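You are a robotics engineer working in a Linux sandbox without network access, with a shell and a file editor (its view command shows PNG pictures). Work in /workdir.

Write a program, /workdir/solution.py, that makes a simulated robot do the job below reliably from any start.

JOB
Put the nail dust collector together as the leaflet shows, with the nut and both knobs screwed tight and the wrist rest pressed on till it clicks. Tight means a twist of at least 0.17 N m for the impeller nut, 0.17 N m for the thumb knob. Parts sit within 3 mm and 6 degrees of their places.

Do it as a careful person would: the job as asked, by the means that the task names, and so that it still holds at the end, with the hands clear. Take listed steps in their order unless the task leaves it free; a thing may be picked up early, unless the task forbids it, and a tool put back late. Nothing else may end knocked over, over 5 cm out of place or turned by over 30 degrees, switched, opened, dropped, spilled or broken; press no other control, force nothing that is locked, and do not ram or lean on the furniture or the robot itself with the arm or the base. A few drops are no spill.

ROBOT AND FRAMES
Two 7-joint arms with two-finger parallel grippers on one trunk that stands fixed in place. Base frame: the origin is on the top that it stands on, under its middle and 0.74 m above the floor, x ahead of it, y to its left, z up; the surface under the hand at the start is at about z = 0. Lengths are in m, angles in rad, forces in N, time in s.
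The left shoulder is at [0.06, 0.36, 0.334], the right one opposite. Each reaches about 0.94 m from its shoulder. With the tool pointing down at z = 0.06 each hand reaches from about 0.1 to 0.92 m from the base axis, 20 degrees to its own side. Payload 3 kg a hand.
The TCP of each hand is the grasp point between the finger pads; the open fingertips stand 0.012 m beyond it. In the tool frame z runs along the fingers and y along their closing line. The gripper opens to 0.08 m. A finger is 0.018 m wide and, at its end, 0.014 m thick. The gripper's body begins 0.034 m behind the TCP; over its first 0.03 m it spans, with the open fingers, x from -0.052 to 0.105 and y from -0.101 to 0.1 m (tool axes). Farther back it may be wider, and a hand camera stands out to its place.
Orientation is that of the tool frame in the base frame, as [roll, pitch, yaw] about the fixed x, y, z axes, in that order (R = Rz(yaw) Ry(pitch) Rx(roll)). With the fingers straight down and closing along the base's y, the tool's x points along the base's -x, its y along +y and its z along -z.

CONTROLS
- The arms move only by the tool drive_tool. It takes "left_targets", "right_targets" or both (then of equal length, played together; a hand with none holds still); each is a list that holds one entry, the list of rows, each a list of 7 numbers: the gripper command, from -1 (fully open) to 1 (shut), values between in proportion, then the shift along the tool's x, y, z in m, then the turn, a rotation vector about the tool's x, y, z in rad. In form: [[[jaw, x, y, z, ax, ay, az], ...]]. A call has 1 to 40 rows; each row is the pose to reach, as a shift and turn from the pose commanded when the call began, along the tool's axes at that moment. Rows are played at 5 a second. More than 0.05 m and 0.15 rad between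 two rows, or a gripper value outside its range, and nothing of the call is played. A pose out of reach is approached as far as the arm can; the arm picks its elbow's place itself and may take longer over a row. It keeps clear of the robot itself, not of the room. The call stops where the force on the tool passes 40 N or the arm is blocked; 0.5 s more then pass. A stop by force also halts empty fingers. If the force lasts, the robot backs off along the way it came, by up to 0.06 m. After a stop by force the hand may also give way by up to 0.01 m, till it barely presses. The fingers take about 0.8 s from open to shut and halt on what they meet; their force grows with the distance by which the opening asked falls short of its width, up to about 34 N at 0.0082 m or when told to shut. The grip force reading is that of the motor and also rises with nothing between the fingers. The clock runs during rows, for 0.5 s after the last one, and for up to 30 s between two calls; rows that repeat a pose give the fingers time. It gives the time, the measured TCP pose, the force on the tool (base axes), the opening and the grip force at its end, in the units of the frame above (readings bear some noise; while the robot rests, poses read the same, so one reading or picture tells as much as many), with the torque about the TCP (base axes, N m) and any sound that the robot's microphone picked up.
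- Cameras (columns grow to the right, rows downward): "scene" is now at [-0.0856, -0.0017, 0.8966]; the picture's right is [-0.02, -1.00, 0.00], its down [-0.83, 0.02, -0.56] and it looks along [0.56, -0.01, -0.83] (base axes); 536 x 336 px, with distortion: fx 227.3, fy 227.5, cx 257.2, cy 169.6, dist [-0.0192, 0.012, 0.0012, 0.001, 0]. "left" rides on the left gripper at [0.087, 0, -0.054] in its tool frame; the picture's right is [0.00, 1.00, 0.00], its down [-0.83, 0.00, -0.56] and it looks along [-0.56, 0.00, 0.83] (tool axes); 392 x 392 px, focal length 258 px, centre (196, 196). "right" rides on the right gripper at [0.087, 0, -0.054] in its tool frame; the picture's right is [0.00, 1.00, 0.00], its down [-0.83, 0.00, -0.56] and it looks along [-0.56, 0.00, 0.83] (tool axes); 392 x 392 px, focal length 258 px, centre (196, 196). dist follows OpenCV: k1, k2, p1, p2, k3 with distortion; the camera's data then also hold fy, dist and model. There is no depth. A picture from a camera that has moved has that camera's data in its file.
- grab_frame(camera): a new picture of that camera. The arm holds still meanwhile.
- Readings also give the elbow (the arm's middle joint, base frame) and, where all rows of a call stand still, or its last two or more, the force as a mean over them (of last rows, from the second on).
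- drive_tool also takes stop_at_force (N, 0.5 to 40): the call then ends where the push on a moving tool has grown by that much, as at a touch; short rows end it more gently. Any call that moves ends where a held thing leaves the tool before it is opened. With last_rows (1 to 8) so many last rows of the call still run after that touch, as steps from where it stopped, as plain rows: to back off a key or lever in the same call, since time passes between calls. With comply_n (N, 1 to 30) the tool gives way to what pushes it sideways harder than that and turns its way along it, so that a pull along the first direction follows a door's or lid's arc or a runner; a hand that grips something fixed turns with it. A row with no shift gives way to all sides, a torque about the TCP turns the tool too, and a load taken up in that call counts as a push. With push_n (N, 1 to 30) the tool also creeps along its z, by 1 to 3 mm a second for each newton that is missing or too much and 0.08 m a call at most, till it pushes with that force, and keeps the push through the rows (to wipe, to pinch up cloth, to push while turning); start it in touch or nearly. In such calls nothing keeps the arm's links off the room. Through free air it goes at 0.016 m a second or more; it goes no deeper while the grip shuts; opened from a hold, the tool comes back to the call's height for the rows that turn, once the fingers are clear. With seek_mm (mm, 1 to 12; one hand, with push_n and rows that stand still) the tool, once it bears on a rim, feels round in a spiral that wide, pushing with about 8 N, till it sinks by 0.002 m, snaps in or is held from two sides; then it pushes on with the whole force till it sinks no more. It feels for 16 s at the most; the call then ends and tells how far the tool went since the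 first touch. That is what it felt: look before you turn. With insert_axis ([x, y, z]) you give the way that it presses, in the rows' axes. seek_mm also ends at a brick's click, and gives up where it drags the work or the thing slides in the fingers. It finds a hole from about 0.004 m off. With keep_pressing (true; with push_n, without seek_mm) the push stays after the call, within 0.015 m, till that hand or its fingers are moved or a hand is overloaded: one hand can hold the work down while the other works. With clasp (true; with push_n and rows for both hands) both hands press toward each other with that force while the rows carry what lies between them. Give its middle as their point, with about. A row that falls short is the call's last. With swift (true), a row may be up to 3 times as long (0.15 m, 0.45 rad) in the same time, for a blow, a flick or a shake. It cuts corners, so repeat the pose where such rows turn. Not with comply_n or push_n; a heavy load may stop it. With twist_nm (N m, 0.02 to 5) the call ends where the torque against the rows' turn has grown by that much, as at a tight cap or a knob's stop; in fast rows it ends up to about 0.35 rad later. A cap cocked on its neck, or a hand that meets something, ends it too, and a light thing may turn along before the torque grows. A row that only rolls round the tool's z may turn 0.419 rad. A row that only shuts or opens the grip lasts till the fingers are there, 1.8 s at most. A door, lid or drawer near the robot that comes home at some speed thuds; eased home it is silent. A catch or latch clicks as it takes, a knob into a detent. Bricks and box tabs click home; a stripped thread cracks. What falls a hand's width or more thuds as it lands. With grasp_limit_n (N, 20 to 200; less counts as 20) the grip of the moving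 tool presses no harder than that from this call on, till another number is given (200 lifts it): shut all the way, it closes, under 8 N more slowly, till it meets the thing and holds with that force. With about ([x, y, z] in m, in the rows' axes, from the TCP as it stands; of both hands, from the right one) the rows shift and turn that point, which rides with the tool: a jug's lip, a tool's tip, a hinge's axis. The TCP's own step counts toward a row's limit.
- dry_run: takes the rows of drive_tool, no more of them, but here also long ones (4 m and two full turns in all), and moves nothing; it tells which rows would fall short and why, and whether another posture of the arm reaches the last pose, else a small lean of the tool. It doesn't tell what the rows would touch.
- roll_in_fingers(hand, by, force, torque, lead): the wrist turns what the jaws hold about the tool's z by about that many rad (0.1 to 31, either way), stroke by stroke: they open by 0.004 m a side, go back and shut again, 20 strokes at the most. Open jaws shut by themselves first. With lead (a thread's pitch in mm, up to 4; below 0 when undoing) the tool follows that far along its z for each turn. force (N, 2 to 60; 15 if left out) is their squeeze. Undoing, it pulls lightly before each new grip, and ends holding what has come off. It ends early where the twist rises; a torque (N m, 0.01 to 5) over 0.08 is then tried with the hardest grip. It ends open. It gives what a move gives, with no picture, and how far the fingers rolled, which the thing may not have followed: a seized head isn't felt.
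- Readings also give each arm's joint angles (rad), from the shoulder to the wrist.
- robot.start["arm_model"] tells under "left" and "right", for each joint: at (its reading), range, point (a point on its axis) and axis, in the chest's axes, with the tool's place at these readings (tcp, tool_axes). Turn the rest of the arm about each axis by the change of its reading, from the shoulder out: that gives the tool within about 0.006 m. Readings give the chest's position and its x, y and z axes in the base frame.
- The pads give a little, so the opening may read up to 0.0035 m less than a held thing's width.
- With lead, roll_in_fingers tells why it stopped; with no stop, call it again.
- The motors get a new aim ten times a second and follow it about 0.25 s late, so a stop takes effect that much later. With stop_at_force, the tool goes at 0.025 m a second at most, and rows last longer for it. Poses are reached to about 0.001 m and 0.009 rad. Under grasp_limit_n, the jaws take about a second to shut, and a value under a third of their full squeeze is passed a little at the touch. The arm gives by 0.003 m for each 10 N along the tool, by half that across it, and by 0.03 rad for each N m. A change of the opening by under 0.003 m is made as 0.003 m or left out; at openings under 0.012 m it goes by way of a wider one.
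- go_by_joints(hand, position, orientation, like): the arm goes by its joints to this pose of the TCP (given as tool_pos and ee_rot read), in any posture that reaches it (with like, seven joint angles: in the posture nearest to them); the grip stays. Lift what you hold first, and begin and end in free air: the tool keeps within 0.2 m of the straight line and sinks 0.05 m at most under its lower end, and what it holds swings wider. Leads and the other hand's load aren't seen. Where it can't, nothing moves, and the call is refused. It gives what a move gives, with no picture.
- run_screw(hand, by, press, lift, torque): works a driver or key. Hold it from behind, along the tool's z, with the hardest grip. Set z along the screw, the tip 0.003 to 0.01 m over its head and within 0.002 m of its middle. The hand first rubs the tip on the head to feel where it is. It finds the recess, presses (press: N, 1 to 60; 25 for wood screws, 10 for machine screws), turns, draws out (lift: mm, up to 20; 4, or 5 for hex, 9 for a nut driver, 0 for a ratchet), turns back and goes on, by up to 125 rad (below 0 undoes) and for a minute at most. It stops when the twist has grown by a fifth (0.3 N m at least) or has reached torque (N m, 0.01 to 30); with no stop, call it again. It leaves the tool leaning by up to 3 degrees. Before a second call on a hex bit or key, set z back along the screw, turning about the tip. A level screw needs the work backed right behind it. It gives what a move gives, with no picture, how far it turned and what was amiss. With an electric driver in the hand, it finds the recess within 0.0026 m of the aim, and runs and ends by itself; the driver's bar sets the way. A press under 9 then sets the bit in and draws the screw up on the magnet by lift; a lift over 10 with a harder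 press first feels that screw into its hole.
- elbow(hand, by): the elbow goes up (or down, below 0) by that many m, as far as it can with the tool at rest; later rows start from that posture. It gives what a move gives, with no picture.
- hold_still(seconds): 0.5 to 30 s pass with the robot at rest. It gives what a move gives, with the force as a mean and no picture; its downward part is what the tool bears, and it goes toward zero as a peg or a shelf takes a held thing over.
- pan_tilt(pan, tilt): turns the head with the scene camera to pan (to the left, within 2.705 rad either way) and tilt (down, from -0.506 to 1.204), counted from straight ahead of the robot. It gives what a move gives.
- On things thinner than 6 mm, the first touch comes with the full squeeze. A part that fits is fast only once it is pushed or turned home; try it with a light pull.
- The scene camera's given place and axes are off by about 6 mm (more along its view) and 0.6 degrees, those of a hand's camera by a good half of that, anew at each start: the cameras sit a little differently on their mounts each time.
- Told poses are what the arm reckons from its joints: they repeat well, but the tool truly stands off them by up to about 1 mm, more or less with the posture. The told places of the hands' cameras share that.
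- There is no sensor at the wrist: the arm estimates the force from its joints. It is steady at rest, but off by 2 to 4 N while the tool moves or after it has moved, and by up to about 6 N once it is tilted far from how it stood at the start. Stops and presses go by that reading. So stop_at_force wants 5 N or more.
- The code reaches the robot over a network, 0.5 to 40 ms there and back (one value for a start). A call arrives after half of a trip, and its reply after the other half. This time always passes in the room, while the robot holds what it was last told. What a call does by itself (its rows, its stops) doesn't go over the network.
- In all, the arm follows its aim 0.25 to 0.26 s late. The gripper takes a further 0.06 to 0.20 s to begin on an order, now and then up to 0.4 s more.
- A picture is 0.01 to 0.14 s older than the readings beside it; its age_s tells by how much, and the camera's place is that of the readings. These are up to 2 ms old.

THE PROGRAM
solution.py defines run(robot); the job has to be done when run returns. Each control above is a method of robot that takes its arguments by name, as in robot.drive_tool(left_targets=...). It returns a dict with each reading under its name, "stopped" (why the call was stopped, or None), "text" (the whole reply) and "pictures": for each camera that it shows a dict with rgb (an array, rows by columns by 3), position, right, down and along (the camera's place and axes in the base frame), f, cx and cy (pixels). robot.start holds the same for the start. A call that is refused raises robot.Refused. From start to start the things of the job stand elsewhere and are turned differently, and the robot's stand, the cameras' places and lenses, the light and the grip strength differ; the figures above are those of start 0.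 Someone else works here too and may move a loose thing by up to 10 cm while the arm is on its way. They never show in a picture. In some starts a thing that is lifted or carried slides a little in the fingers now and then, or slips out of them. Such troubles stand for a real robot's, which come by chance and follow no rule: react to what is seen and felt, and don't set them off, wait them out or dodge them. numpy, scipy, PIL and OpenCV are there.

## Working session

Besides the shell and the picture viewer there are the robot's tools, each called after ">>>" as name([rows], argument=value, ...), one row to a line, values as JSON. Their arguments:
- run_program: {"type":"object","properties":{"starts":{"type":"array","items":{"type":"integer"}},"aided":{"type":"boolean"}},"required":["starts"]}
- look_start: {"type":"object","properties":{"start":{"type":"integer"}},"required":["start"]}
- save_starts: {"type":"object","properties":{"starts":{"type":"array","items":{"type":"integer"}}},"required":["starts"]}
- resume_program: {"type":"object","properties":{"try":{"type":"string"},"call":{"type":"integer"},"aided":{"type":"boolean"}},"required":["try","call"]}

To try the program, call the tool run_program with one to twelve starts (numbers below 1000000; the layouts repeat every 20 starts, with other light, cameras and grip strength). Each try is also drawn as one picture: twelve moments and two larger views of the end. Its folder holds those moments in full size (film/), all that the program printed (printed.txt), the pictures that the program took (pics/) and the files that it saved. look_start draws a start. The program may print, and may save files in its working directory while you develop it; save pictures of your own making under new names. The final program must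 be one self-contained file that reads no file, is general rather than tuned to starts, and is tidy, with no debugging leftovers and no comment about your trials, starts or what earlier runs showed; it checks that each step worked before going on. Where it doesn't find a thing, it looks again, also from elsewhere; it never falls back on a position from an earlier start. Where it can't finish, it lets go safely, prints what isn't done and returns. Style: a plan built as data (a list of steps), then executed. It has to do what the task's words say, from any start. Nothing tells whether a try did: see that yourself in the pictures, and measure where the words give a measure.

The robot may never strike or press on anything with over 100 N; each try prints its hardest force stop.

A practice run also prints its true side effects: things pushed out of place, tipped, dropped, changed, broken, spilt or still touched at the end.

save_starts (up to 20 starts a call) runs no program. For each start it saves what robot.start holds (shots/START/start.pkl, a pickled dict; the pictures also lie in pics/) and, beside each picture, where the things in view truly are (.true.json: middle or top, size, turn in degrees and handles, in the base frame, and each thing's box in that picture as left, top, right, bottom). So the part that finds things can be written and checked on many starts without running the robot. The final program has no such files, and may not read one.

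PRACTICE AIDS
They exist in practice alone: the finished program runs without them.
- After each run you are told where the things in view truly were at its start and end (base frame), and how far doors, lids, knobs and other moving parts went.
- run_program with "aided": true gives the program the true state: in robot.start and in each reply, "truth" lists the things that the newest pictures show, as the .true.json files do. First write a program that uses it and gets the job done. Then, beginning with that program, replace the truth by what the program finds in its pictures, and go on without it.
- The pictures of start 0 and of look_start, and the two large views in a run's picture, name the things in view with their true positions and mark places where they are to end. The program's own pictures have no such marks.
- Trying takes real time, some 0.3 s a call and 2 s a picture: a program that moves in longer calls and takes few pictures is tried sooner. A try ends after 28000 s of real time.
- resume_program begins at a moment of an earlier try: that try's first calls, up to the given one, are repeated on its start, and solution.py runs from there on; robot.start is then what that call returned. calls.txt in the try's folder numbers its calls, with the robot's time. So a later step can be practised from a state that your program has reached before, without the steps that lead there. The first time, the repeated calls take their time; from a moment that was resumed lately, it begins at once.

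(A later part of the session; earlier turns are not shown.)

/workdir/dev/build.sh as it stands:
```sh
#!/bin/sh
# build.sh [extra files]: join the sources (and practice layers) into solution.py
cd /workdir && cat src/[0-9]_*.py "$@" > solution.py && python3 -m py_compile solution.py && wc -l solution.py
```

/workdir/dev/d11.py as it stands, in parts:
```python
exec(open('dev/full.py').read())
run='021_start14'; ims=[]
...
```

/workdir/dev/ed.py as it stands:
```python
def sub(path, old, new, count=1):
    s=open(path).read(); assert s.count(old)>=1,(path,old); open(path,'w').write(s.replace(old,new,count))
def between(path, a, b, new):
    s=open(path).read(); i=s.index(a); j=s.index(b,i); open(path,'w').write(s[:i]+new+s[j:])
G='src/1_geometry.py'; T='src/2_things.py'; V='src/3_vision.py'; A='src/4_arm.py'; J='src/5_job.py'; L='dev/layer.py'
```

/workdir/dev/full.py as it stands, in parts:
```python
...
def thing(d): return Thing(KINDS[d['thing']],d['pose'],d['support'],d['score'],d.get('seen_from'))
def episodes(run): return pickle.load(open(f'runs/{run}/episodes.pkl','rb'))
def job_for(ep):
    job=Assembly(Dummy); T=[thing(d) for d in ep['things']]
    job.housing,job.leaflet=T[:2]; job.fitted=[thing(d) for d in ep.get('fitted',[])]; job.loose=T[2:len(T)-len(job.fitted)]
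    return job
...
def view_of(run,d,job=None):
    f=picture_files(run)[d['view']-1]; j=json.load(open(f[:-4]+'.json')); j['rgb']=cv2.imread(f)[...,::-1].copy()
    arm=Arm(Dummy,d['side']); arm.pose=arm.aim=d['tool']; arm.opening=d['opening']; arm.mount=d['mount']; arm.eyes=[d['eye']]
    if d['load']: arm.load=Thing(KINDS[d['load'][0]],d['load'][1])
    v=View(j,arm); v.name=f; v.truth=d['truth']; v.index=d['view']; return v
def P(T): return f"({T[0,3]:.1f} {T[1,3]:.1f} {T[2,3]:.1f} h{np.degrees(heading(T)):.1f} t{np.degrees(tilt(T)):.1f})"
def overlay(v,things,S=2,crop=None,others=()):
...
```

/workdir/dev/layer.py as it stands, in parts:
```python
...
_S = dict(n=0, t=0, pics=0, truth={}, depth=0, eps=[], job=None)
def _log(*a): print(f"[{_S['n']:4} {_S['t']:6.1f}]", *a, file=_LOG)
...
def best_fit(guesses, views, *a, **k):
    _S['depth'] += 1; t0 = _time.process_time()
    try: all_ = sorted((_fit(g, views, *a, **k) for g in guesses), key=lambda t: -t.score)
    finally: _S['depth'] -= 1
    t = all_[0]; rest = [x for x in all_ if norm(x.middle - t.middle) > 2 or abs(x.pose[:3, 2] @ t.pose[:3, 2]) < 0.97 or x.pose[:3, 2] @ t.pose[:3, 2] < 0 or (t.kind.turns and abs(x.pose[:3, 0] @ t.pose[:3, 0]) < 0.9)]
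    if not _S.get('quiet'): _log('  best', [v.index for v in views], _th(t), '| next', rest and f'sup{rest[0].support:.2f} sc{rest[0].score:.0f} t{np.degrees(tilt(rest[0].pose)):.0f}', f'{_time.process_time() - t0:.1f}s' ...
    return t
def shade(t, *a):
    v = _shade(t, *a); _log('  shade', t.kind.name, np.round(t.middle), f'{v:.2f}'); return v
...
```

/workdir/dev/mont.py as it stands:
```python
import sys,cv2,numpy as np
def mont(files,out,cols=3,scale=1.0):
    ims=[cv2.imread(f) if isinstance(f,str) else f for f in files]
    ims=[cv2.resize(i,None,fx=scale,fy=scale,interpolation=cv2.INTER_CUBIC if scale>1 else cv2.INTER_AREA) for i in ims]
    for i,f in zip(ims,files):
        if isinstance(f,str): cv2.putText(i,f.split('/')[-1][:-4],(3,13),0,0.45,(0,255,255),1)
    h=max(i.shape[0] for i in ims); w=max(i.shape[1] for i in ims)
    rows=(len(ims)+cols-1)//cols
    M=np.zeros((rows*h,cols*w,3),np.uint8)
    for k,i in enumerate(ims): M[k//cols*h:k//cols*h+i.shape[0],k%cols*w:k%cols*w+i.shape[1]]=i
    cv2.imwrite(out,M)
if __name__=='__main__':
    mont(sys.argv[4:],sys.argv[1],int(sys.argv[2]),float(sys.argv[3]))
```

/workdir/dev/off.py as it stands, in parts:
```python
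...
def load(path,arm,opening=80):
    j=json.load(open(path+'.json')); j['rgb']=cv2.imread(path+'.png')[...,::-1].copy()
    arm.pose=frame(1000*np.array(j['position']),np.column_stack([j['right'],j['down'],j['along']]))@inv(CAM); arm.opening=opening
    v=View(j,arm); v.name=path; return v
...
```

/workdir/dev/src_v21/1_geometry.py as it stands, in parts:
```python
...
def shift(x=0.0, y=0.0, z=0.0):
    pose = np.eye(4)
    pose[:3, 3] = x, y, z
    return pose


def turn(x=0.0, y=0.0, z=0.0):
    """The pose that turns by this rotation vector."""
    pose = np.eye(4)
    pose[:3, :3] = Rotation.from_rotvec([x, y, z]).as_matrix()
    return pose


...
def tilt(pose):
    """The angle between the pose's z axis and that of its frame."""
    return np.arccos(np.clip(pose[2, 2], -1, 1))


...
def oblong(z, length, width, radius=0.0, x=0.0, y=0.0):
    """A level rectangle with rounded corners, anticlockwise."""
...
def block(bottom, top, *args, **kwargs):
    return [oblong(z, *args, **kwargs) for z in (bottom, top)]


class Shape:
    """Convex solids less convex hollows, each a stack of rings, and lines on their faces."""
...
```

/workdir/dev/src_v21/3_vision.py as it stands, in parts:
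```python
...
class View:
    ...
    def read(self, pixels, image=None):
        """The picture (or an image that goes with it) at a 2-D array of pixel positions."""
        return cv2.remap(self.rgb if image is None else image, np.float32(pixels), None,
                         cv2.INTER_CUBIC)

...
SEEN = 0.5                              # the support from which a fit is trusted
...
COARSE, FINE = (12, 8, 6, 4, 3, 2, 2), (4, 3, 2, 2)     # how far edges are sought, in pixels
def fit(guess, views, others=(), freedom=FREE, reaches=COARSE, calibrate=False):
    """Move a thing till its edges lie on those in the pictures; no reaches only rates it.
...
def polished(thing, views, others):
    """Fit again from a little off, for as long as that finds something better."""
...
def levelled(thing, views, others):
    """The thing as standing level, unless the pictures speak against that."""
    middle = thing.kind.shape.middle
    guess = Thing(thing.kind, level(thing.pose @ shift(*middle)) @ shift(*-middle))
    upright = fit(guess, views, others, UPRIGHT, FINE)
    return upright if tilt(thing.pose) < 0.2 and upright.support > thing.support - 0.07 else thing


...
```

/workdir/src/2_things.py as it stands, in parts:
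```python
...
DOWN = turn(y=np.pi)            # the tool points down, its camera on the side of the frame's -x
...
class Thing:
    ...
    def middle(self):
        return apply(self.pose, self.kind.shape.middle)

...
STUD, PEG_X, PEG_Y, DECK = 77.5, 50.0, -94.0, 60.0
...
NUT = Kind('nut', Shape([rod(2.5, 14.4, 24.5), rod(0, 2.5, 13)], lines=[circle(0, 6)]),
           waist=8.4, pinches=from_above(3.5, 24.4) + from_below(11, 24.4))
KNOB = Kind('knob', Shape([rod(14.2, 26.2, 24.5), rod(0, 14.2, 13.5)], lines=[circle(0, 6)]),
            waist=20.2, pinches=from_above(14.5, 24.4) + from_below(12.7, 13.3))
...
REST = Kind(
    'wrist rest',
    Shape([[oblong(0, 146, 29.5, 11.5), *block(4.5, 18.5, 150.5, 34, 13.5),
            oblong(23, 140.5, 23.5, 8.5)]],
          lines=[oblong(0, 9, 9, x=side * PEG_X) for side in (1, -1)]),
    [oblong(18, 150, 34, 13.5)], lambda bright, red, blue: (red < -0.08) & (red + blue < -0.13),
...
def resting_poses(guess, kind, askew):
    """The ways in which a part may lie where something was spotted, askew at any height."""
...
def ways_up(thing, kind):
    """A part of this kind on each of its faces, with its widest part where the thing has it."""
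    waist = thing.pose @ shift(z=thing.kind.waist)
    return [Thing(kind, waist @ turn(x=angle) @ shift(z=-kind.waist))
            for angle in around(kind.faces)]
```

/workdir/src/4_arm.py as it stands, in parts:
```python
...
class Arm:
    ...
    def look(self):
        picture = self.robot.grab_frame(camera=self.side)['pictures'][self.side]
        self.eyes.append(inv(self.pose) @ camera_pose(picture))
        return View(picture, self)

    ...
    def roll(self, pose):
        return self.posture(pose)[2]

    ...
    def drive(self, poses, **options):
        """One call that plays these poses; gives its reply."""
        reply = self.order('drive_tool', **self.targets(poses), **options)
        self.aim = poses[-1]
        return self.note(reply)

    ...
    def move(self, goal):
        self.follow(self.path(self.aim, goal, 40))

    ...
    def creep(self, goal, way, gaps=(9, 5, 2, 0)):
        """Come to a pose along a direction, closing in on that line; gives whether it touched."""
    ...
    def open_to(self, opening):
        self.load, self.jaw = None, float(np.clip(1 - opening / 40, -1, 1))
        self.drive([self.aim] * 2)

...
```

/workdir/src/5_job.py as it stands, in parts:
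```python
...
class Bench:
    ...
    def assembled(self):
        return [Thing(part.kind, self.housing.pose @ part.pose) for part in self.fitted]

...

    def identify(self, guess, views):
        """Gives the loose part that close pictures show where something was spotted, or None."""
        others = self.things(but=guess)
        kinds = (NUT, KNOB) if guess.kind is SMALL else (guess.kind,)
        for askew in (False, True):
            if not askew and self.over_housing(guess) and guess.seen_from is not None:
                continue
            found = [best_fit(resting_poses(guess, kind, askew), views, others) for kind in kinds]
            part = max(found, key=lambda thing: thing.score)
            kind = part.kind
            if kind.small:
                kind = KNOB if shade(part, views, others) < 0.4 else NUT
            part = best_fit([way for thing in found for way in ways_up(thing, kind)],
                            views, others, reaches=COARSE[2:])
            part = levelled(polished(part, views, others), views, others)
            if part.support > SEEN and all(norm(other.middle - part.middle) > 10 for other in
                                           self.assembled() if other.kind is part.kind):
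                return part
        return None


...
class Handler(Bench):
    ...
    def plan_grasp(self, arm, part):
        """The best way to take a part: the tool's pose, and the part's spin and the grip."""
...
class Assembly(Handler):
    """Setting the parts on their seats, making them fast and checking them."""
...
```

```bash
cd /workdir && cat > dev/d12.py <<'E'
"""Replay identify + plan_grasp of logged runs."""
exec(open('dev/full.py').read())
for run in sys.argv[1:]:
    seen=[]
    for ep in episodes(run):
        if ep['name']!='identify': continue
        g=thing(ep['args'][0])
        if sum(norm(g.middle-m)<8 for m in seen)>=1: continue
        seen.append(g.middle)
        job=job_for(ep); V=[view_of(run,d) for d in ep['args'][1]]; t0=time.time()
        p=job.identify(g,V); t1=time.time(); old=ep.get('result')
        tr=[(t['name'][-6:],t['tilt']) for t in V[0].truth if norm(1000*np.array(t['centre'][:2])-g.middle[:2])<40 and 'board' not in t['name']]
        s=f"{run[4:]} {ep['call']} {tr} old {old and (old['thing'][:4],round(old['support'],2),round(np.degrees(tilt(old['pose']))))} new {p and p.kind.name[:4]+P(p.pose)+f'{p.support:.2f}'} {t1-t0:.0f}s"
        if p:
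            arm=job.arms[V[0].arm.side]; arm.pose=arm.aim=V[-1].arm.pose; arm.last_joint=arm.roll(arm.pose)
            c=job.plan_grasp(arm,p)
            s+=f" | {c and (p.kind.pinches.index(c[1][1].pinch),round(np.degrees(c[1][1].lean)),c[1][1].bank,float(c[1][1].along),round(np.degrees(tilt(c[0]@DOWN))))} {time.time()-t1:.0f}s"
        print(s,flush=True)
E
(python3 dev/d12.py 021_start13 021_start15 021_start16 021_start10 021_start14 020_start12 020_start5 > /tmp/a.txt 2>&1 &  python3 dev/d12.py 021_start25 021_start11 021_start19 020_start8 020_start7 020_start17 > /tmp/b.txt 2>&1; wait); cat /tmp/a.txt /tmp/b.txt
```

```text
start13 60 [('peller', 7)] old ('impe', np.float64(0.81), 7) new impe(429.2 -496.6 5.2 h0.0 t6.7)0.81 1s | (0, 0, 0, -0.0, 7) 0s
start13 119 [('peller', 13)] old ('impe', np.float64(0.77), 13) new impe(453.2 -311.0 11.6 h0.0 t12.6)0.77 1s | (0, 15, 0, -0.0, 3) 0s
start15 60 [('peller', 0)] old ('impe', np.float64(0.82), 0) new impe(430.6 -495.3 5.3 h-0.0 t0.0)0.82 1s | (0, 0, 0, -0.0, 0) 0s
start15 120 [] old ('impe', np.float64(0.65), 0) new impe(461.0 -323.5 19.5 h58.6 t179.9)0.88 2s | None 0s
start15 177 [] old ('impe', np.float64(0.65), 0) new impe(461.0 -323.5 19.7 h178.0 t179.8)0.88 2s | None 0s
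start16 61 [] old None new None 13s
start16 86 [('peller', 0)] old ('impe', np.float64(0.83), 0) new impe(539.4 -389.7 -0.1 h0.0 t0.0)0.83 1s | (0, 0, 0, -0.0, 0) 0s
start16 157 [('peller', 69)] old None new None 16s
start16 184 [('peller', 69)] old None new impe(516.6 -63.0 40.9 h3.7 t68.8)0.74 16s | (0, -30, 0, -0.0, 39) 0s
start16 267 [('peller', 69)] old ('impe', np.float64(0.76), 69) new impe(516.6 -62.9 41.2 h2.9 t68.8)0.77 15s | (0, -30, 0, -0.0, 39) 0s
start10 62 [('peller', 7)] old ('impe', np.float64(0.83), 7) new impe(322.5 -319.8 5.1 h0.0 t6.8)0.83 1s | (0, 15, 0, -0.0, 20) 0s
start14 61 [('peller', 7)] old ('impe', np.float64(0.81), 7) new impe(525.6 -438.5 5.7 h-0.0 t7.1)0.81 1s | (0, 0, 0, -0.0, 7) 0s
start14 120 [('peller', 15)] old ('impe', np.float64(0.76), 15) new impe(521.8 -143.1 71.4 h-1.3 t15.3)0.76 13s | (0, 0, 0, -0.0, 15) 0s
start14 176 [('er nut', 0)] old ('nut', np.float64(0.55), 0) new nut(475.8 -283.4 6.0 h-0.8 t0.0)0.55 1s | (0, 0, 0, -0.0, 0) 0s
start14 220 [('b knob', 0)] old ('knob', np.float64(0.73), 0) new knob(470.9 -211.3 -0.1 h0.1 t0.0)0.73 2s | (0, 0, 0, -0.0, 0) 0s
start14 226 [('b knob', 0)] old ('knob', np.float64(0.72), 0) new knob(566.8 -202.3 -0.1 h-2.9 t0.0)0.72 2s | (0, 0, 0, -0.0, 0) 0s
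start14 239 [] old None new None 12s
start14 245 [] old None new None 12s
start14 270 [('er nut', 0)] old ('nut', np.float64(0.62), 0) new nut(473.8 -382.2 6.1 h0.1 t0.0)0.62 1s | (0, 0, 0, -0.0, 0) 0s
start14 333 [('filter', 0)] old ('filt', np.float64(0.83), 0) new filt(461.6 286.8 5.8 h85.2 t0.0)0.83 1s | (0, 0, 0, 0.0, 0) 0s
start14 392 [('filter', 0)] old ('filt', np.float64(0.84), 0) new filt(489.3 111.8 -0.2 h84.5 t0.0)0.84 2s | (0, 0, 0, 0.0, 0) 0s
start14 444 [('grille', 0)] old ('gril', np.float64(0.8), 0) new gril(611.9 272.9 5.3 h85.2 t0.0)0.80 1s | (0, 0, 0, 0.0, 0) 0s
start14 505 [('grille', 0)] old ('gril', np.float64(0.79), 0) new gril(595.9 217.5 5.4 h85.3 t0.0)0.79 2s | (0, 0, 0, 0.0, 0) 0s
start14 745 [('b knob', 90)] old ('knob', np.float64(0.73), 89) new knob(530.7 -201.1 12.3 h-26.6 t88.9)0.73 2s | (1, -60, 0, -0.0, 31) 0s
start14 797 [('b knob', 180)] old ('knob', np.float64(0.7), 180) new knob(472.2 -365.9 33.1 h-59.8 t179.8)0.70 1s | (1, 0, 0, -0.0, 0) 0s
start14 838 [('b knob', 90)] old ('knob', np.float64(0.7), 89) new knob(517.2 -204.8 11.9 h14.7 t89.4)0.70 2s | None 0s
start14 889 [('b knob', 0)] old None new None 13s
start14 895 [] old None new None 10s
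start14 913 [] old None new None 10s
start14 922 [('b knob', 90)] old ('knob', np.float64(0.68), 90) new knob(476.3 -297.1 17.7 h-12.3 t90.0)0.68 1s | (0, -60, 0, -0.0, 30) 0s
start14 953 [('b knob', 0)] old ('knob', np.float64(0.69), 0) new knob(607.4 -72.9 59.8 h85.4 t0.0)0.69 2s | (0, 0, 0, -0.0, 0) 0s
start14 1027 [('t rest', 0)] old ('wris', np.float64(0.86), 0) new wris(616.5 -349.3 6.0 h92.6 t0.0)0.86 0s | (0, 0, 0, 0.0, 0) 0s
start14 1087 [('t rest', 180)] old ('wris', np.float64(0.83), 0) new wris(709.6 -161.6 -0.6 h55.4 t0.0)0.83 1s | (0, 0, -0.2, 0.0, 11) 0s
start12 58 [('peller', 0)] old ('impe', np.float64(0.84), 0) new impe(377.1 -170.7 5.7 h-0.0 t0.0)0.84 1s | (0, 0, 0, -0.0, 0) 0s
start12 111 [('b knob', 0)] old ('knob', np.float64(0.7), 0) new knob(494.2 -228.1 5.7 h0.0 t0.0)0.70 2s | (0, 0, 0, -0.0, 0) 0s
start12 117 [('er nut', 0)] old ('nut', np.float64(0.63), 0) new nut(457.3 -174.3 5.5 h0.9 t0.0)0.63 2s | (0, 0, 0, -0.0, 0) 0s
start12 185 [('filter', 0)] old ('filt', np.float64(0.84), 0) new filt(425.3 307.7 5.7 h91.6 t0.0)0.84 1s | (0, 0, 0, 0.0, 0) 0s
start12 237 [('grille', 0)] old ('gril', np.float64(0.78), 0) new gril(576.2 311.9 5.6 h91.6 t0.0)0.78 1s | (0, 0, 0, 0.0, 0) 0s
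start12 385 [('b knob', 90)] old ('knob', np.float64(0.77), 89) new knob(556.7 -111.3 11.6 h1.2 t88.9)0.77 2s | None 0s
start12 452 [('b knob', 0)] old ('knob', np.float64(0.68), 0) new knob(524.9 3.8 60.1 h89.1 t0.0)0.68 2s | (0, 0, 0, -0.0, 0) 0s
start12 512 [('t rest', 0)] old ('wris', np.float64(0.84), 0) new wris(555.4 -297.1 5.6 h102.7 t0.0)0.84 0s | (0, 0, 0, 0.0, 0) 0s
start5 60 [('peller', 0)] old ('impe', np.float64(0.78), 0) new impe(445.7 -335.0 5.9 h0.0 t0.0)0.78 1s | (0, 0, 0, -0.0, 0) 0s
start5 117 [('er nut', 32)] old ('nut', np.float64(0.66), 29) new nut(429.5 -237.2 4.0 h9.6 t29.5)0.66 2s | (0, 30, 0, -0.0, 13) 0s
start5 204 [('filter', 0)] old ('filt', np.float64(0.83), 0) new filt(470.2 269.2 6.1 h89.8 t0.0)0.83 1s | (0, 0, 0, 0.0, 0) 0s
start5 256 [('grille', 3)] old ('gril', np.float64(0.53), 0) new gril(642.8 357.3 4.6 h9.1 t3.3)0.78 1s | (0, 0, 0, 0.0, 3) 0s
start5 309 [('b knob', 0)] old ('knob', np.float64(0.75), 0) new knob(619.5 -204.8 -0.3 h-2.2 t0.0)0.76 1s | (0, 0, 0, -0.0, 0) 0s
start5 371 [('b knob', 180)] old ('knob', np.float64(0.74), 180) new knob(510.3 -185.1 27.2 h-83.6 t179.7)0.74 2s | None 0s
start25 60 [('peller', 0)] old ('impe', np.float64(0.79), 0) new impe(446.7 -335.4 5.5 h0.0 t0.0)0.79 1s | (0, 0, 0, -0.0, 0) 0s
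start25 119 [('peller', 27)] old ('impe', np.float64(0.71), 26) new None 13s
start25 176 [('er nut', 32)] old ('nut', np.float64(0.6), 29) new nut(430.0 -237.5 3.6 h0.4 t29.1)0.60 2s | (0, 45, 0, -0.0, 20) 0s
start25 200 [('er nut', 0)] old ('nut', np.float64(0.55), 0) new nut(550.4 -79.7 59.9 h86.8 t0.0)0.55 2s | (0, 0, 0, -0.0, 0) 0s
start25 266 [('filter', 0)] old ('filt', np.float64(0.78), 0) new filt(470.0 268.9 5.7 h90.1 t0.0)0.77 1s | (0, 0, 0, 0.0, 0) 0s
start25 326 [('filter', 0)] old ('filt', np.float64(0.82), 0) new filt(465.3 173.2 5.8 h89.1 t0.0)0.82 1s | (0, 0, 0, 0.0, 0) 0s
start25 380 [('grille', 3)] old ('gril', np.float64(0.73), 3) new gril(642.9 356.8 4.5 h9.4 t3.4)0.73 1s | (0, 0, 0, 0.0, 3) 0s
start25 440 [('grille', 3)] old ('gril', np.float64(0.72), 3) new gril(535.7 122.3 3.6 h131.0 t2.9)0.71 1s | (0, 0, 0, 0.0, 3) 0s
start25 554 [('b knob', 0)] old ('knob', np.float64(0.72), 0) new knob(620.3 -205.3 -0.4 h0.0 t0.0)0.72 1s | (0, 0, 0, -0.0, 0) 0s
start25 621 [('b knob', 0)] old ('knob', np.float64(0.73), 0) new knob(600.4 -180.7 -0.7 h1.1 t0.0)0.73 2s | (0, 0, 0, -0.0, 0) 0s
start25 694 [('b knob', 180)] old ('knob', np.float64(0.74), 180) new knob(511.2 -185.2 26.6 h-32.3 t179.5)0.74 2s | (1, -15, 0, -0.0, 15) 0s
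start11 59 [('peller', 0)] old ('impe', np.float64(0.86), 0) new impe(458.8 -386.4 5.7 h-0.0 t0.0)0.87 1s | (0, 0, 0, -0.0, 0) 0s
start11 115 [('peller', 26), ('b knob', 0)] old ('impe', np.float64(0.83), 25) new impe(482.9 -233.9 25.5 h-0.7 t25.5)0.83 15s | (0, 15, 0, -0.0, 11) 0s
start11 169 [('er nut', 0)] old ('nut', np.float64(0.64), 0) new nut(506.9 -260.9 5.8 h0.0 t0.0)0.64 2s | (0, 0, 0, -0.0, 0) 0s
start11 225 [('er nut', 90), ('b knob', 0)] old ('knob', np.float64(0.72), 0) new knob(497.8 -208.0 5.6 h0.0 t0.0)0.72 2s | (0, 0, 0, -0.0, 0) 0s
start11 231 [('er nut', 90), ('b knob', 0)] old ('nut', np.float64(0.65), 89) new nut(504.9 -224.7 18.4 h-0.1 t88.6)0.65 2s | (0, 75, 0, -0.0, 14) 0s
start11 257 [('er nut', 0)] old ('nut', np.float64(0.61), 0) new nut(523.4 -63.9 59.5 h89.7 t0.0)0.61 2s | (0, 0, 0, -0.0, 0) 0s
start19 58 [('peller', 0)] old ('impe', np.float64(0.85), 0) new impe(423.2 -347.4 6.0 h0.0 t0.0)0.85 1s | (0, 0, 0, -0.0, 0) 0s
start19 120 [('peller', 24)] old ('impe', np.float64(0.85), 24) new impe(417.1 -156.4 20.4 h-127.1 t156.3)0.80 2s | None 0s
start19 183 [('b knob', 0)] old ('knob', np.float64(0.66), 0) new knob(501.6 -381.7 5.8 h0.0 t0.0)0.66 1s | (0, 0, 0, -0.0, 0) 0s
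start19 189 [('er nut', 37)] old ('nut', np.float64(0.6), 35) new nut(406.2 -257.9 5.9 h1.5 t35.2)0.60 1s | (0, -30, 0, -0.0, 6) 0s
start19 228 [('er nut', 37)] old None new None 9s
start19 242 [] old None new None 11s
start19 259 [('b knob', 180)] old ('knob', np.float64(0.76), 180) new knob(434.1 -130.8 27.1 h96.1 t179.8)0.76 2s | (1, 30, 0, -0.0, 30) 0s
start19 273 [] old None new None 12s
start19 345 [('er nut', 180)] old ('nut', np.float64(0.69), 178) new nut(502.1 -136.7 15.5 h62.8 t177.7)0.69 2s | None 0s
start19 410 [('er nut', 0)] old ('nut', np.float64(0.6), 0) new nut(521.6 -33.6 60.0 h-103.1 t0.0)0.60 2s | (0, 0, 0, -0.0, 0) 0s
start8 62 [('peller', 0)] old ('impe', np.float64(0.86), 0) new impe(345.6 -368.7 5.7 h0.0 t0.0)0.86 1s | (0, 15, 0, -0.0, 15) 0s
start8 122 [('b knob', 0)] old ('knob', np.float64(0.69), 0) new knob(455.3 -340.7 5.5 h-0.0 t0.0)0.69 2s | (0, 0, 0, -0.0, 0) 0s
start8 128 [('b knob', 180)] old ('knob', np.float64(0.76), 180) new knob(534.4 -180.6 26.5 h-153.2 t179.7)0.76 2s | (1, -15, 0, -0.0, 15) 0s
start8 144 [] old None new None 12s
start8 150 [] old None new nut(522.1 323.7 3.0 h0.8 t41.3)0.52 2s | None 0s
start8 190 [('er nut', 0)] old ('nut', np.float64(0.66), 0) new nut(389.0 -223.0 5.3 h-0.0 t0.0)0.66 2s | (0, 15, 0, -0.0, 15) 0s
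start8 216 [('er nut', 0)] old ('nut', np.float64(0.6), 0) new nut(495.9 -55.4 58.7 h101.6 t0.0)0.60 2s | (0, 0, 0, -0.0, 0) 0s
start8 281 [('filter', 0)] old ('filt', np.float64(0.88), 0) new filt(371.8 355.8 5.9 h123.5 t0.0)0.88 1s | (0, 0, 0, 0.0, 0) 0s
start8 337 [('grille', 0)] old ('gril', np.float64(0.81), 0) new gril(521.3 245.8 5.5 h85.0 t0.0)0.81 1s | (0, 0, 0, 0.0, 0) 0s
start8 559 [('t rest', 0)] old ('wris', np.float64(0.9), 0) new wris(501.7 -350.0 5.7 h82.1 t0.0)0.90 0s | (0, 0, 0, 0.0, 0) 0s
start7 60 [('peller', 0)] old ('impe', np.float64(0.83), 0) new impe(461.0 -480.6 5.7 h-0.0 t0.0)0.83 1s | (0, 0, 0, -0.0, 0) 0s
start7 115 [('b knob', 0)] old ('knob', np.float64(0.73), 0) new knob(609.8 -252.5 -0.5 h1.6 t0.0)0.74 2s | (0, 0, 0, -0.0, 0) 0s
start7 121 [('b knob', 0)] old ('knob', np.float64(0.72), 0) new knob(383.5 -370.0 5.3 h-2.7 t0.0)0.71 1s | (0, 0, 0, -0.0, 0) 0s
start7 135 [] old None new None 11s
start7 149 [('er nut', 39)] old ('nut', np.float64(0.64), 37) new nut(377.3 -306.6 6.0 h2.7 t37.4)0.65 1s | (0, -30, 0, -0.0, 8) 0s
start7 279 [('er nut', 35)] old ('nut', np.float64(0.66), 34) new nut(377.8 -305.9 5.0 h1.6 t33.7)0.67 1s | (0, -30, 0, -0.0, 5) 0s
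start7 348 [('er nut', 0)] old ('nut', np.float64(0.56), 0) new nut(589.3 -115.4 59.9 h85.8 t0.0)0.56 2s | (0, 0, 0, -0.0, 0) 0s
start7 415 [('filter', 0)] old ('filt', np.float64(0.86), 0) new filt(427.9 305.8 5.8 h-136.1 t0.0)0.86 1s | (0, 0, 0, 0.0, 0) 0s
start7 467 [('grille', 0)] old ('gril', np.float64(0.75), 0) new gril(562.2 213.2 5.4 h73.7 t0.0)0.75 1s | (0, 0, 0, 0.0, 0) 0s
start7 659 [('t rest', 5)] old ('wris', np.float64(0.75), 4) new wris(595.6 -374.6 5.6 h165.9 t4.4)0.75 0s | (0, 0, 0, 0.0, 4) 0s
start17 59 [('peller', 0)] old ('impe', np.float64(0.87), 0) new impe(496.4 -383.0 6.2 h-0.0 t0.0)0.87 1s | (0, 0, 0, -0.0, 0) 0s
start17 114 [] old None new None 10s
start17 127 [] old None new None 11s
start17 142 [('b knob', 180)] old ('knob', np.float64(0.76), 179) new knob(448.8 -138.3 26.8 h92.7 t179.3)0.76 2s | (1, -15, 0, -0.0, 15) 0s
start17 148 [('er nut', 33)] old ('nut', np.float64(0.71), 30) new nut(594.4 -341.9 4.7 h0.0 t30.5)0.71 1s | (0, 30, 0, -0.0, 0) 0s
start17 221 [('er nut', 0)] old ('nut', np.float64(0.61), 0) new nut(532.2 10.8 59.7 h90.0 t0.0)0.61 2s | (0, 0, 0, -0.0, 0) 0s
start17 286 [('filter', 0)] old ('filt', np.float64(0.72), 0) new filt(434.5 306.2 5.6 h99.6 t0.0)0.72 1s | (0, 0, 0, 0.0, 0) 0s
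start17 338 [('grille', 0)] old ('gril', np.float64(0.69), 0) new gril(583.4 332.0 5.2 h99.6 t0.0)0.69 1s | (0, 0, 0, 0.0, 0) 0s
start17 497 [('b knob', 0)] old ('knob', np.float64(0.74), 0) new knob(415.3 -279.8 5.5 h0.0 t0.0)0.74 1s | (0, 0, 0, -0.0, 0) 0s
start17 558 [('t rest', 0)] old ('wris', np.float64(0.87), 0) new wris(580.7 -160.4 0.4 h143.7 t0.0)0.87 1s | (0, 0, 0, 0.0, 0) 0s
```

```bash
cd /workdir && cat > dev/d11.py <<'E'
exec(open('dev/full.py').read())
run='021_start14'; ims=[]
ep=[e for e in episodes(run) if e['name']=='identify' and e['call']==1087][0]
V=[view_of(run,d) for d in ep['args'][1]]; job=job_for(ep)
p=thing(ep['result'])
for w in ways_up(p,REST):
    f=fit(w,V,[job.housing],reaches=COARSE[2:]); print(P(f.pose),f.support,f.score)
    if tilt(w.pose)<.1 or tilt(w.pose)>3: ims+= [overlay(v,[f],S=2,crop=250) for v in V]
cv2.imwrite('pics/d11.png',np.vstack([np.hstack(ims[i:i+3]) for i in (0,3)]))
E
python3 dev/d11.py
```

```text
(709.2 -161.4 -0.5 h55.3 t2.0) 0.8593018062394918 314.68340361232947
(700.0 -154.4 14.6 h55.9 t102.4) 0.44298217072380963 82.3488807737906
(710.7 -162.2 21.4 h55.8 t172.5) 0.5660611712755725 230.36422983935125
(719.5 -168.0 12.9 h55.0 t100.5) 0.41790101147460035 61.147958741935746
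```

View /workdir/pics/d11.png

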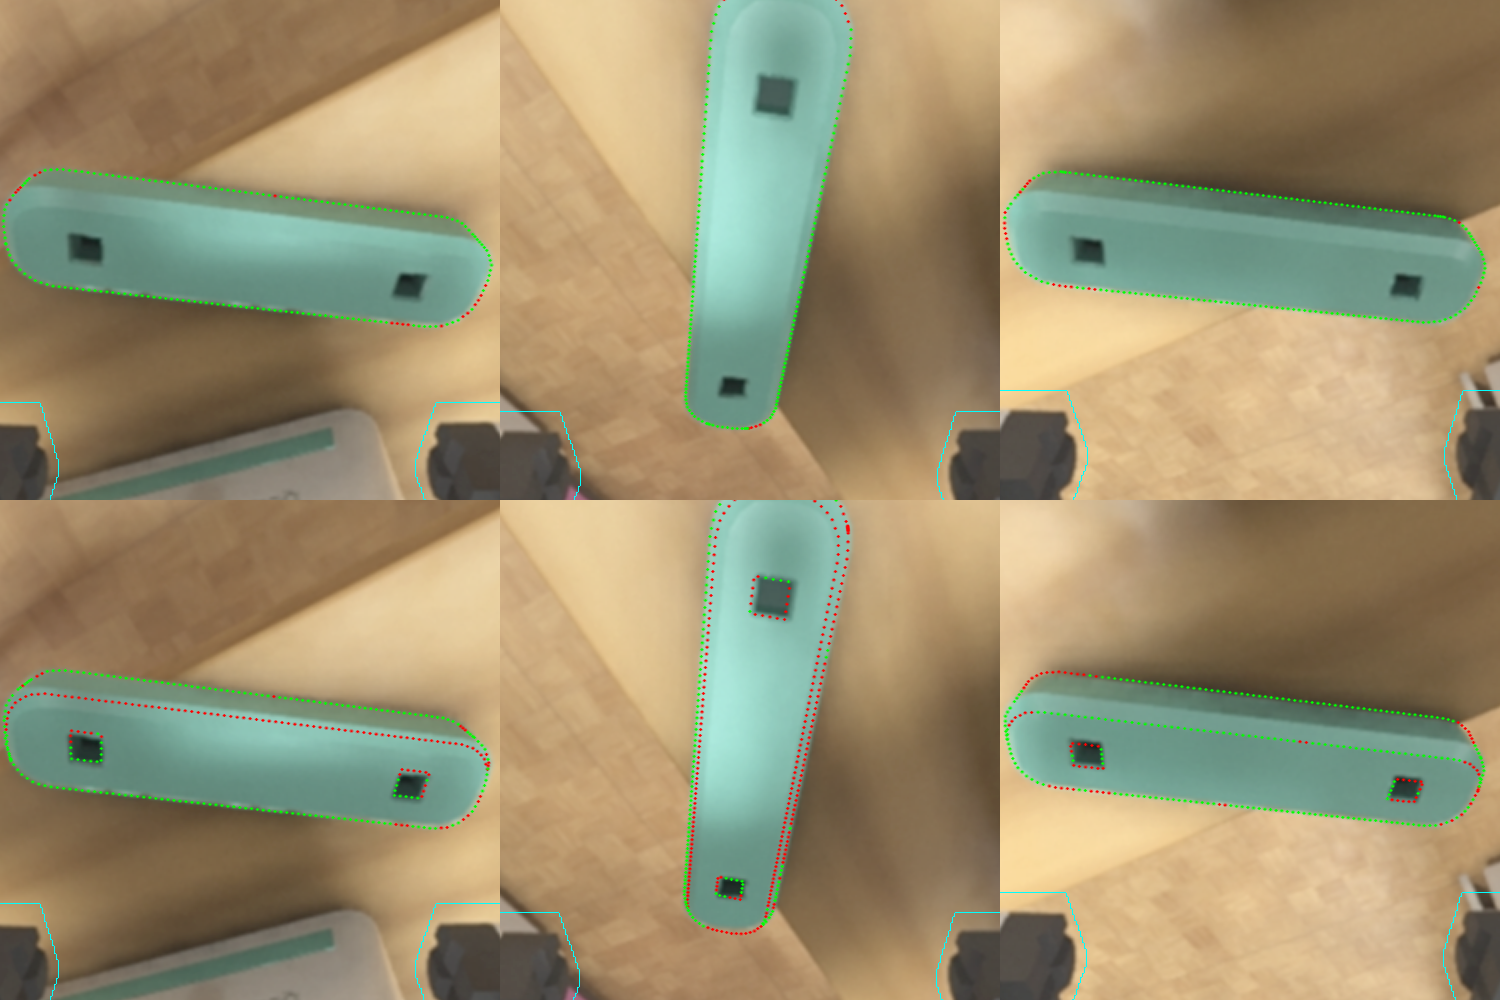

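```bash
cd /workdir && cat > dev/d13.py <<'E'
exec(open('dev/full.py').read())
cases=[('021_start14',1087),('021_start14',1299),('021_start14',1027),('020_start12',512),('020_start8',559),('020_start7',659),('020_start17',558)]
D=[]
for run,c in cases:
    ep=[e for e in episodes(run) if e['name']=='identify' and e['call']==c][0]
    D.append(([view_of(run,d) for d in ep['args'][1]],job_for(ep),thing(ep['result'])))
for bot,top,hole,L,W,r,zc in (((146,29.5,11.5),(140.5,23.5,8.5),9,150.5,34,13.5,4.5),((140.5,23.5,8.5),)*2+(9,150.5,34,13.5,4.5),((142,25,9),)*2+(9,150.5,34,13.5,4.5),((142,25,9),)*2+(9.4,150,34,12,4.5),((142,26,9),)*2+(8.6,150,34,12,4),((142,26,10),)*2+(9,150,34,14,4),((143,27,9),)*2+(9,150,34,12.5,4)):
    REST.shape=Shape([[oblong(0,*bot),*block(zc,23-zc,L,W,r),oblong(23,*top)]],lines=[oblong(0,hole,hole,x=s*PEG_X) for s in (1,-1)])
    o=[]
    for V,job,p in D:
        F=[fit(w,V,[job.housing],reaches=COARSE[2:]) for w in ways_up(p,REST)[::2]]
        b=max(F,key=lambda f:f.score)
        o.append(f"{F[0].score:.0f}/{F[1].score:.0f} z{b.middle[2]:.1f}")
    print(bot,hole,L,r,zc,' | '.join(o))
E
python3 dev/d13.py
```

```text
(146, 29.5, 11.5) 9 150.5 13.5 4.5 315/230 z11.0 | 313/223 z11.3 | 322/263 z17.5 | 306/160 z17.1 | 354/235 z17.2 | 248/214 z17.1 | 328/278 z11.9
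(140.5, 23.5, 8.5) 9 150.5 13.5 4.5 316/342 z10.8 | 315/334 z11.1 | 322/283 z17.5 | 306/274 z17.1 | 354/317 z17.2 | 248/212 z17.1 | 328/288 z11.9
(142, 25, 9) 9 150.5 13.5 4.5 314/339 z10.8 | 315/335 z11.1 | 310/270 z17.4 | 301/268 z16.9 | 342/303 z17.2 | 252/215 z17.0 | 324/283 z11.8
(142, 25, 9) 9.4 150 12 4.5 314/336 z10.8 | 313/324 z11.1 | 316/274 z17.4 | 318/286 z16.8 | 348/307 z17.1 | 255/211 z16.9 | 333/292 z11.7
(142, 26, 9) 8.6 150 12 4 285/319 z10.4 | 285/303 z10.7 | 307/268 z17.1 | 333/301 z16.6 | 333/296 z16.8 | 247/212 z16.8 | 327/289 z11.4
(142, 26, 10) 9 150 14 4 286/310 z10.6 | 296/309 z10.9 | 315/277 z17.2 | 310/275 z16.7 | 332/293 z16.9 | 232/194 z17.0 | 300/262 z11.7
(143, 27, 9) 9 150 12.5 4 288/318 z10.4 | 283/302 z10.7 | 303/260 z17.1 | 320/284 z16.6 | 324/283 z16.8 | 234/195 z16.8 | 321/280 z11.4
```

```bash
cd /workdir && cat > /tmp/e3.py <<'E'
exec(open('dev/ed.py').read())
between(T, "    Shape([[oblong(0, 146", "          lines=[oblong(0, 9", """    Shape([[oblong(0, 141.5, 24.5, 9), *block(4.5, 18.5, 150.3, 34, 13),
            oblong(23, 141.5, 24.5, 9)]],
""")
between(J, "            found = [best_fit(resting_poses", "                return part\n        return None", '''            found = [polished(best_fit(resting_poses(guess, kind, askew), views, others),
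                              views, others) for kind in kinds]
            part = max(found, key=lambda thing: thing.score)
            kind = part.kind
            if kind.small:
                kind = KNOB if shade(part, views, others) < 0.4 else NUT
            part = best_fit([way for thing in found for way in ways_up(thing, kind)],
                            views, others, reaches=COARSE[2:])
            part = levelled(polished(part, views, others), views, others)
            fitted = any(other.kind is kind and norm(other.middle - part.middle) < 10
                         for other in self.assembled())
            if part.support > SEEN + 0.05 * (tilt(part.pose) > 0.01) and not fitted:
''')
E
python3 /tmp/e3.py; python3 - <<'E'
import pickle
s=pickle.load(open('/workdir/shots/0/start.pkl','rb'))
open('/workdir/dev/resume.py','w').write('''

# ================= practice-only: fill in what a resumed start lacks =================
_MODEL = %r
_run2 = run
def run(robot):
    if 'arm_model' not in robot.start:
        start = dict(robot.hold_still(seconds=0.5)); start['arm_model'] = _MODEL
        start['pictures'] = {side: robot.grab_frame(camera=side)['pictures'][side] for side in ('left', 'right')}
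        _S['pics'] += 2; robot.start = start
    _run2(robot)
''' % s['arm_model'])
E
cat > dev/x9.py <<'E'


def _experiment(robot):
    job = Assembly(robot); _S['job'] = job; arm = job.arms['right']
    c = np.array([461.0, -323.5, 0])
    def state(tag):
        v = arm.look(); _log(tag, f'w{arm.opening:.1f}', [(t['centre'], t['tilt']) for t in _S['last_truth'] if 'fan' in t['name']])
    arm.open_to(80)
    yaw = np.radians(-60)
    for d, z in ((35.5, 24), (37, 24), (40, 24)):
        pose = shift(*c) @ turn(z=yaw) @ shift(d, 0, z) @ turn(z=np.pi * 0) @ DOWN
        arm.move(shift(z=100) @ pose); arm.move(shift(z=30) @ pose); state('above')
        _log('touch', arm.creep(pose, (0, 0, -1)))
        arm.jaw = 1.0; arm.drive([arm.aim] * 2); state('shut')
        arm.move(shift(z=30) @ arm.aim); state('lifted')
        if arm.opening < 60: break
        arm.move(shift(z=-30) @ arm.aim); arm.open_to(80); arm.move(shift(z=30) @ arm.aim)
_run = _experiment
E
dev/build.sh dev/layer.py dev/x9.py dev/resume.py; sed -n 73,77p runs/021_start15/calls.txt
```

```text
1620 solution.py
73 130.3 s drive_tool
74 131.4 s drive_tool
75 133.8 s drive_tool
76 134.8 s drive_tool
77 136.7 s drive_tool
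```

>>> resume_program(try="021_start15", call=75, aided=true)

```text
start 15: the program crashed; ended at 134 s after 0 calls; force stops 0; side effects: none; picture: runs/024_start15/film.png
truly, at the start (base frame, m): collector housing middle [0.528, -0.164, 0.038], turned 82.0 degrees; fan impeller middle [0.43, -0.494, 0.016], turned 11.0 degrees; pleated filter middle [0.494, 0.169, 0.021], turned 92.0 degrees; top grille middle [0.645, 0.173, 0.021], turned 92.0 degrees; impeller nut middle [0.647, -0.511, 0.008], turned -177.0 degrees; thumb knob middle [0.538, -0.412, 0.02], turned -110.0 degrees; thumb knob middle [0.599, -0.524, 0.02], turned 2.0 degrees; wrist rest middle [0.614, -0.374, 0.016], turned 112.0 degrees; filter board middle [0.572, 0.171, 0.003], turned 92.0 degrees; impeller board middle [0.504, -0.434, 0.003], turned 95.0 degrees; dust collector leaflet middle [0.263, -0.102, 0.133], turned 92.0 degrees
truly, at the end (base frame, m): 
Traceback (most recent call last):
  File "solution.py", line 1620, in run
    _run2(robot)
    ~~~~~^^^^^^^
  File "solution.py", line 1587, in run
    try: _run(_Robot(robot))
         ~~~~^^^^^^^^^^^^^^^
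  File "solution.py", line 1595, in _experiment
    job = Assembly(robot); _S['job'] = job; arm = job.arms['right']
  File "solution.py", line 1308, in __init__
    super().__init__(robot)
    ~~~~~~~~~~~~~~~~^^^^^^^
  File "solution.py", line 1024, in __init__
    super().__init__(robot)
    ~~~~~~~~~~~~~~~~^^^^^^^
  File "solution.py", line 819, in __init__
    self.arms = {side: Arm(robot, side) for side in ('left', 'right')}
                       ~~~^^^^^^^^^^^^^
  File "solution.py", line 627, in __init__
    self.eyes = [inv(self.pose) @ camera_pose(robot.start['pictures'][side])]
                                              ~~~~~~~~~~~~~~~~~~~~~~~^^^^^^
KeyError: 'left'
```

```bash
cd /workdir && python3 - <<'E'
s=open('dev/resume.py').read()
s=s.replace("if 'arm_model' not in robot.start:","if 'left' not in (robot.start.get('pictures') or {}) or 'right' not in robot.start['pictures']:").replace("start['arm_model'] = _MODEL","start['arm_model'] = robot.start.get('arm_model', _MODEL)")
open('dev/resume.py','w').write(s)
E
dev/build.sh dev/layer.py dev/x9.py dev/resume.py
```

```text
1620 solution.py
```

>>> resume_program(try="021_start15", call=75, aided=true)

```text
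start 15: the program ran to its end; ended at 147 s after 15 calls; force stops 0; side effects: none; picture: runs/025_start15/film.png
truly, at the start (base frame, m): collector housing middle [0.528, -0.164, 0.038], turned 82.0 degrees; fan impeller middle [0.43, -0.494, 0.016], turned 11.0 degrees; pleated filter middle [0.494, 0.169, 0.021], turned 92.0 degrees; top grille middle [0.645, 0.173, 0.021], turned 92.0 degrees; impeller nut middle [0.647, -0.511, 0.008], turned -177.0 degrees; thumb knob middle [0.538, -0.412, 0.02], turned -110.0 degrees; thumb knob middle [0.599, -0.524, 0.02], turned 2.0 degrees; wrist rest middle [0.614, -0.374, 0.016], turned 112.0 degrees; filter board middle [0.572, 0.171, 0.003], turned 92.0 degrees; impeller board middle [0.504, -0.434, 0.003], turned 95.0 degrees; dust collector leaflet middle [0.263, -0.102, 0.133], turned 92.0 degrees
truly, at the end (base frame, m): collector housing middle [0.528, -0.164, 0.038], turned 82.0 degrees; fan impeller middle [0.45, -0.306, 0.01], turned -120.0 degrees; pleated filter middle [0.494, 0.169, 0.021], turned 92.0 degrees; top grille middle [0.645, 0.173, 0.021], turned 92.0 degrees; thumb knob middle [0.538, -0.412, 0.02], turned -110.0 degrees; thumb knob middle [0.599, -0.524, 0.02], turned 2.0 degrees; wrist rest middle [0.614, -0.374, 0.016], turned 112.0 degrees; impeller board middle [0.504, -0.434, 0.003], turned 95.0 degrees; dust collector leaflet middle [0.263, -0.102, 0.133], turned 92.0 degrees
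```

```bash
cd /workdir && python3 dev/lg.py 025_start15 0 999 full | cut -c1-190; ls runs/025_start15/pics
```

```text
1 136 r n2  (469.8 -470.1 329.6 h-0.2 t0.0) f[0.4 -0.9 -1.9] m[-0.06 0.07 0.08] w79.8 e23
2 138 r n9  (478.6 -353.3 123.6 h-60.1 t0.1) f[-2.0 -0.8 -0.7] m[-0.14 -0.31 0.18] w79.8 e1
3 139 r n3  (478.8 -353.2 53.1 h-59.9 t0.1) f[-0.4 -1.2 -1.0] m[0.01 0.03 0.2] w79.8 e5
4 139 above w79.8 []
5 141 r n6 F (478.5 -353.2 32.2 h-60.0 t0.1) f[-0.9 -1.0 0.8] m[0.02 -0.05 0.17] w79.8 e5
6 142 r n2 F (479.2 -354.5 29.2 h-59.9 t0.1) f[-0.3 -1.2 0.4] m[0.01 0.08 0.16] w79.8 e5
7 143 r n1 F (478.4 -354.3 25.8 h-60.0 t0.1) f[0.3 -1.1 0.2] m[0.0 -0.03 0.13] w79.8 e5
8 144 r n1 F (478.5 -354.3 24.0 h-60.0 t0.1) f[0.2 -1.4 0.9] m[0.14 -0.04 0.09] w79.8 e5
8 144 touch False
9 145 r n2  (478.5 -354.3 24.0 h-60.0 t0.1) f[0.2 -1.4 0.8] m[0.15 -0.04 0.09] w0.0 e5
10 145 shut w0.0 [([0.45, -0.306, 0.01], 180)]
11 146 r n2  (478.4 -354.3 54.5 h-60.0 t0.1) f[-0.6 -0.4 -0.8] m[0.02 -0.21 0.08] w0.0 e4
12 146 lifted w0.0 [([0.45, -0.306, 0.01], 180)]
12 146 END cpu 0.4295083
096_left.json
096_left.png
097_right.json
097_right.png
102_right.json
102_right.png
108_right.json
108_right.png
111_right.json
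111_right.png
```

```bash
cd /workdir && cat > dev/x9.py <<'E'


def _experiment(robot):
    job = Assembly(robot); _S['job'] = job; arm = job.arms['right']
    c = np.array([461.0, -323.5, 0])
    def state(tag):
        v = arm.look(); _log(tag, f'w{arm.opening:.1f}', [(t['centre'], t['tilt']) for t in _S['last_truth'] if 'fan' in t['name']])
    arm.open_to(80)
    yaw = np.radians(-60)
    for d, z in ((32.6, 19),):
        pose = shift(*c) @ turn(z=yaw) @ shift(d, 0, z) @ turn(z=np.pi * 0) @ DOWN
        arm.move(shift(z=100) @ pose); arm.move(shift(z=30) @ pose); state('above')
        _log('touch', arm.creep(pose, (0, 0, -1))); state('down')
        for w in (76.5, 73, 69):
            arm.jaw = 1 - w / 40; arm.drive([arm.aim] * 3); state('shut')
        arm.move(shift(z=30) @ arm.aim); state('lifted')
_run = _experiment
E
dev/build.sh dev/layer.py dev/x9.py dev/resume.py
```

```text
1619 solution.py
```

>>> resume_program(try="021_start15", call=75, aided=true)

```text
start 15: the program ran to its end; ended at 149 s after 20 calls; force stops 0; side effects: none; picture: runs/026_start15/film.png
truly, at the start (base frame, m): collector housing middle [0.528, -0.164, 0.038], turned 82.0 degrees; fan impeller middle [0.43, -0.494, 0.016], turned 11.0 degrees; pleated filter middle [0.494, 0.169, 0.021], turned 92.0 degrees; top grille middle [0.645, 0.173, 0.021], turned 92.0 degrees; impeller nut middle [0.647, -0.511, 0.008], turned -177.0 degrees; thumb knob middle [0.538, -0.412, 0.02], turned -110.0 degrees; thumb knob middle [0.599, -0.524, 0.02], turned 2.0 degrees; wrist rest middle [0.614, -0.374, 0.016], turned 112.0 degrees; filter board middle [0.572, 0.171, 0.003], turned 92.0 degrees; impeller board middle [0.504, -0.434, 0.003], turned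 95.0 degrees; dust collector leaflet middle [0.263, -0.102, 0.133], turned 92.0 degrees
truly, at the end (base frame, m):
```

```bash
cd /workdir && python3 dev/lg.py 026_start15 0 999 full | cut -c1-150 | tail -14; python3 - <<'E'
import cv2,glob,numpy as np
F=sorted(glob.glob('/workdir/runs/026_start15/pics/*right.png'))[2:]
cv2.imwrite('/workdir/pics/d11.png',np.hstack([cv2.imread(f) for f in F[:4]]))
E
```

```text
6 142 r n2 F (477.7 -351.4 24.0 h-60.1 t0.1) f[-0.2 -1.0 0.4] m[-0.01 0.02 0.2] w79.8 e4
7 143 r n1 F (477.5 -351.3 20.8 h-60.1 t0.1) f[0.2 -1.0 0.1] m[-0.02 0.01 0.18] w79.8 e4
8 144 r n1 F (477.2 -352.5 18.9 h-60.1 t0.1) f[0.3 -1.2 0.6] m[0.14 0.04 0.1] w79.8 e4
8 144 touch False
9 144 down w79.8 []
10 145 r n3  (477.2 -352.5 19.1 h-60.2 t0.4) f[0.5 -2.1 1.1] m[0.12 0.05 0.1] w76.8 e6
11 145 shut w76.8 []
12 146 r n3  (477.2 -352.5 19.1 h-60.2 t0.4) f[0.4 -2.2 0.7] m[0.11 0.03 0.12] w72.8 e6
13 146 shut w72.8 [([0.459, -0.32, 0.01], 180)]
14 147 r n3  (477.2 -352.5 19.0 h-60.2 t0.4) f[0.4 -2.4 0.6] m[0.1 0.03 0.15] w68.9 e6
15 147 shut w68.9 [([0.458, -0.319, 0.01], 180)]
16 148 r n2  (477.5 -351.9 48.8 h-60.1 t0.4) f[-0.9 -1.5 -1.3] m[0.09 -0.13 0.06] w68.8 e6
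17 148 lifted w68.8 []
17 148 END cpu 0.373008861
```

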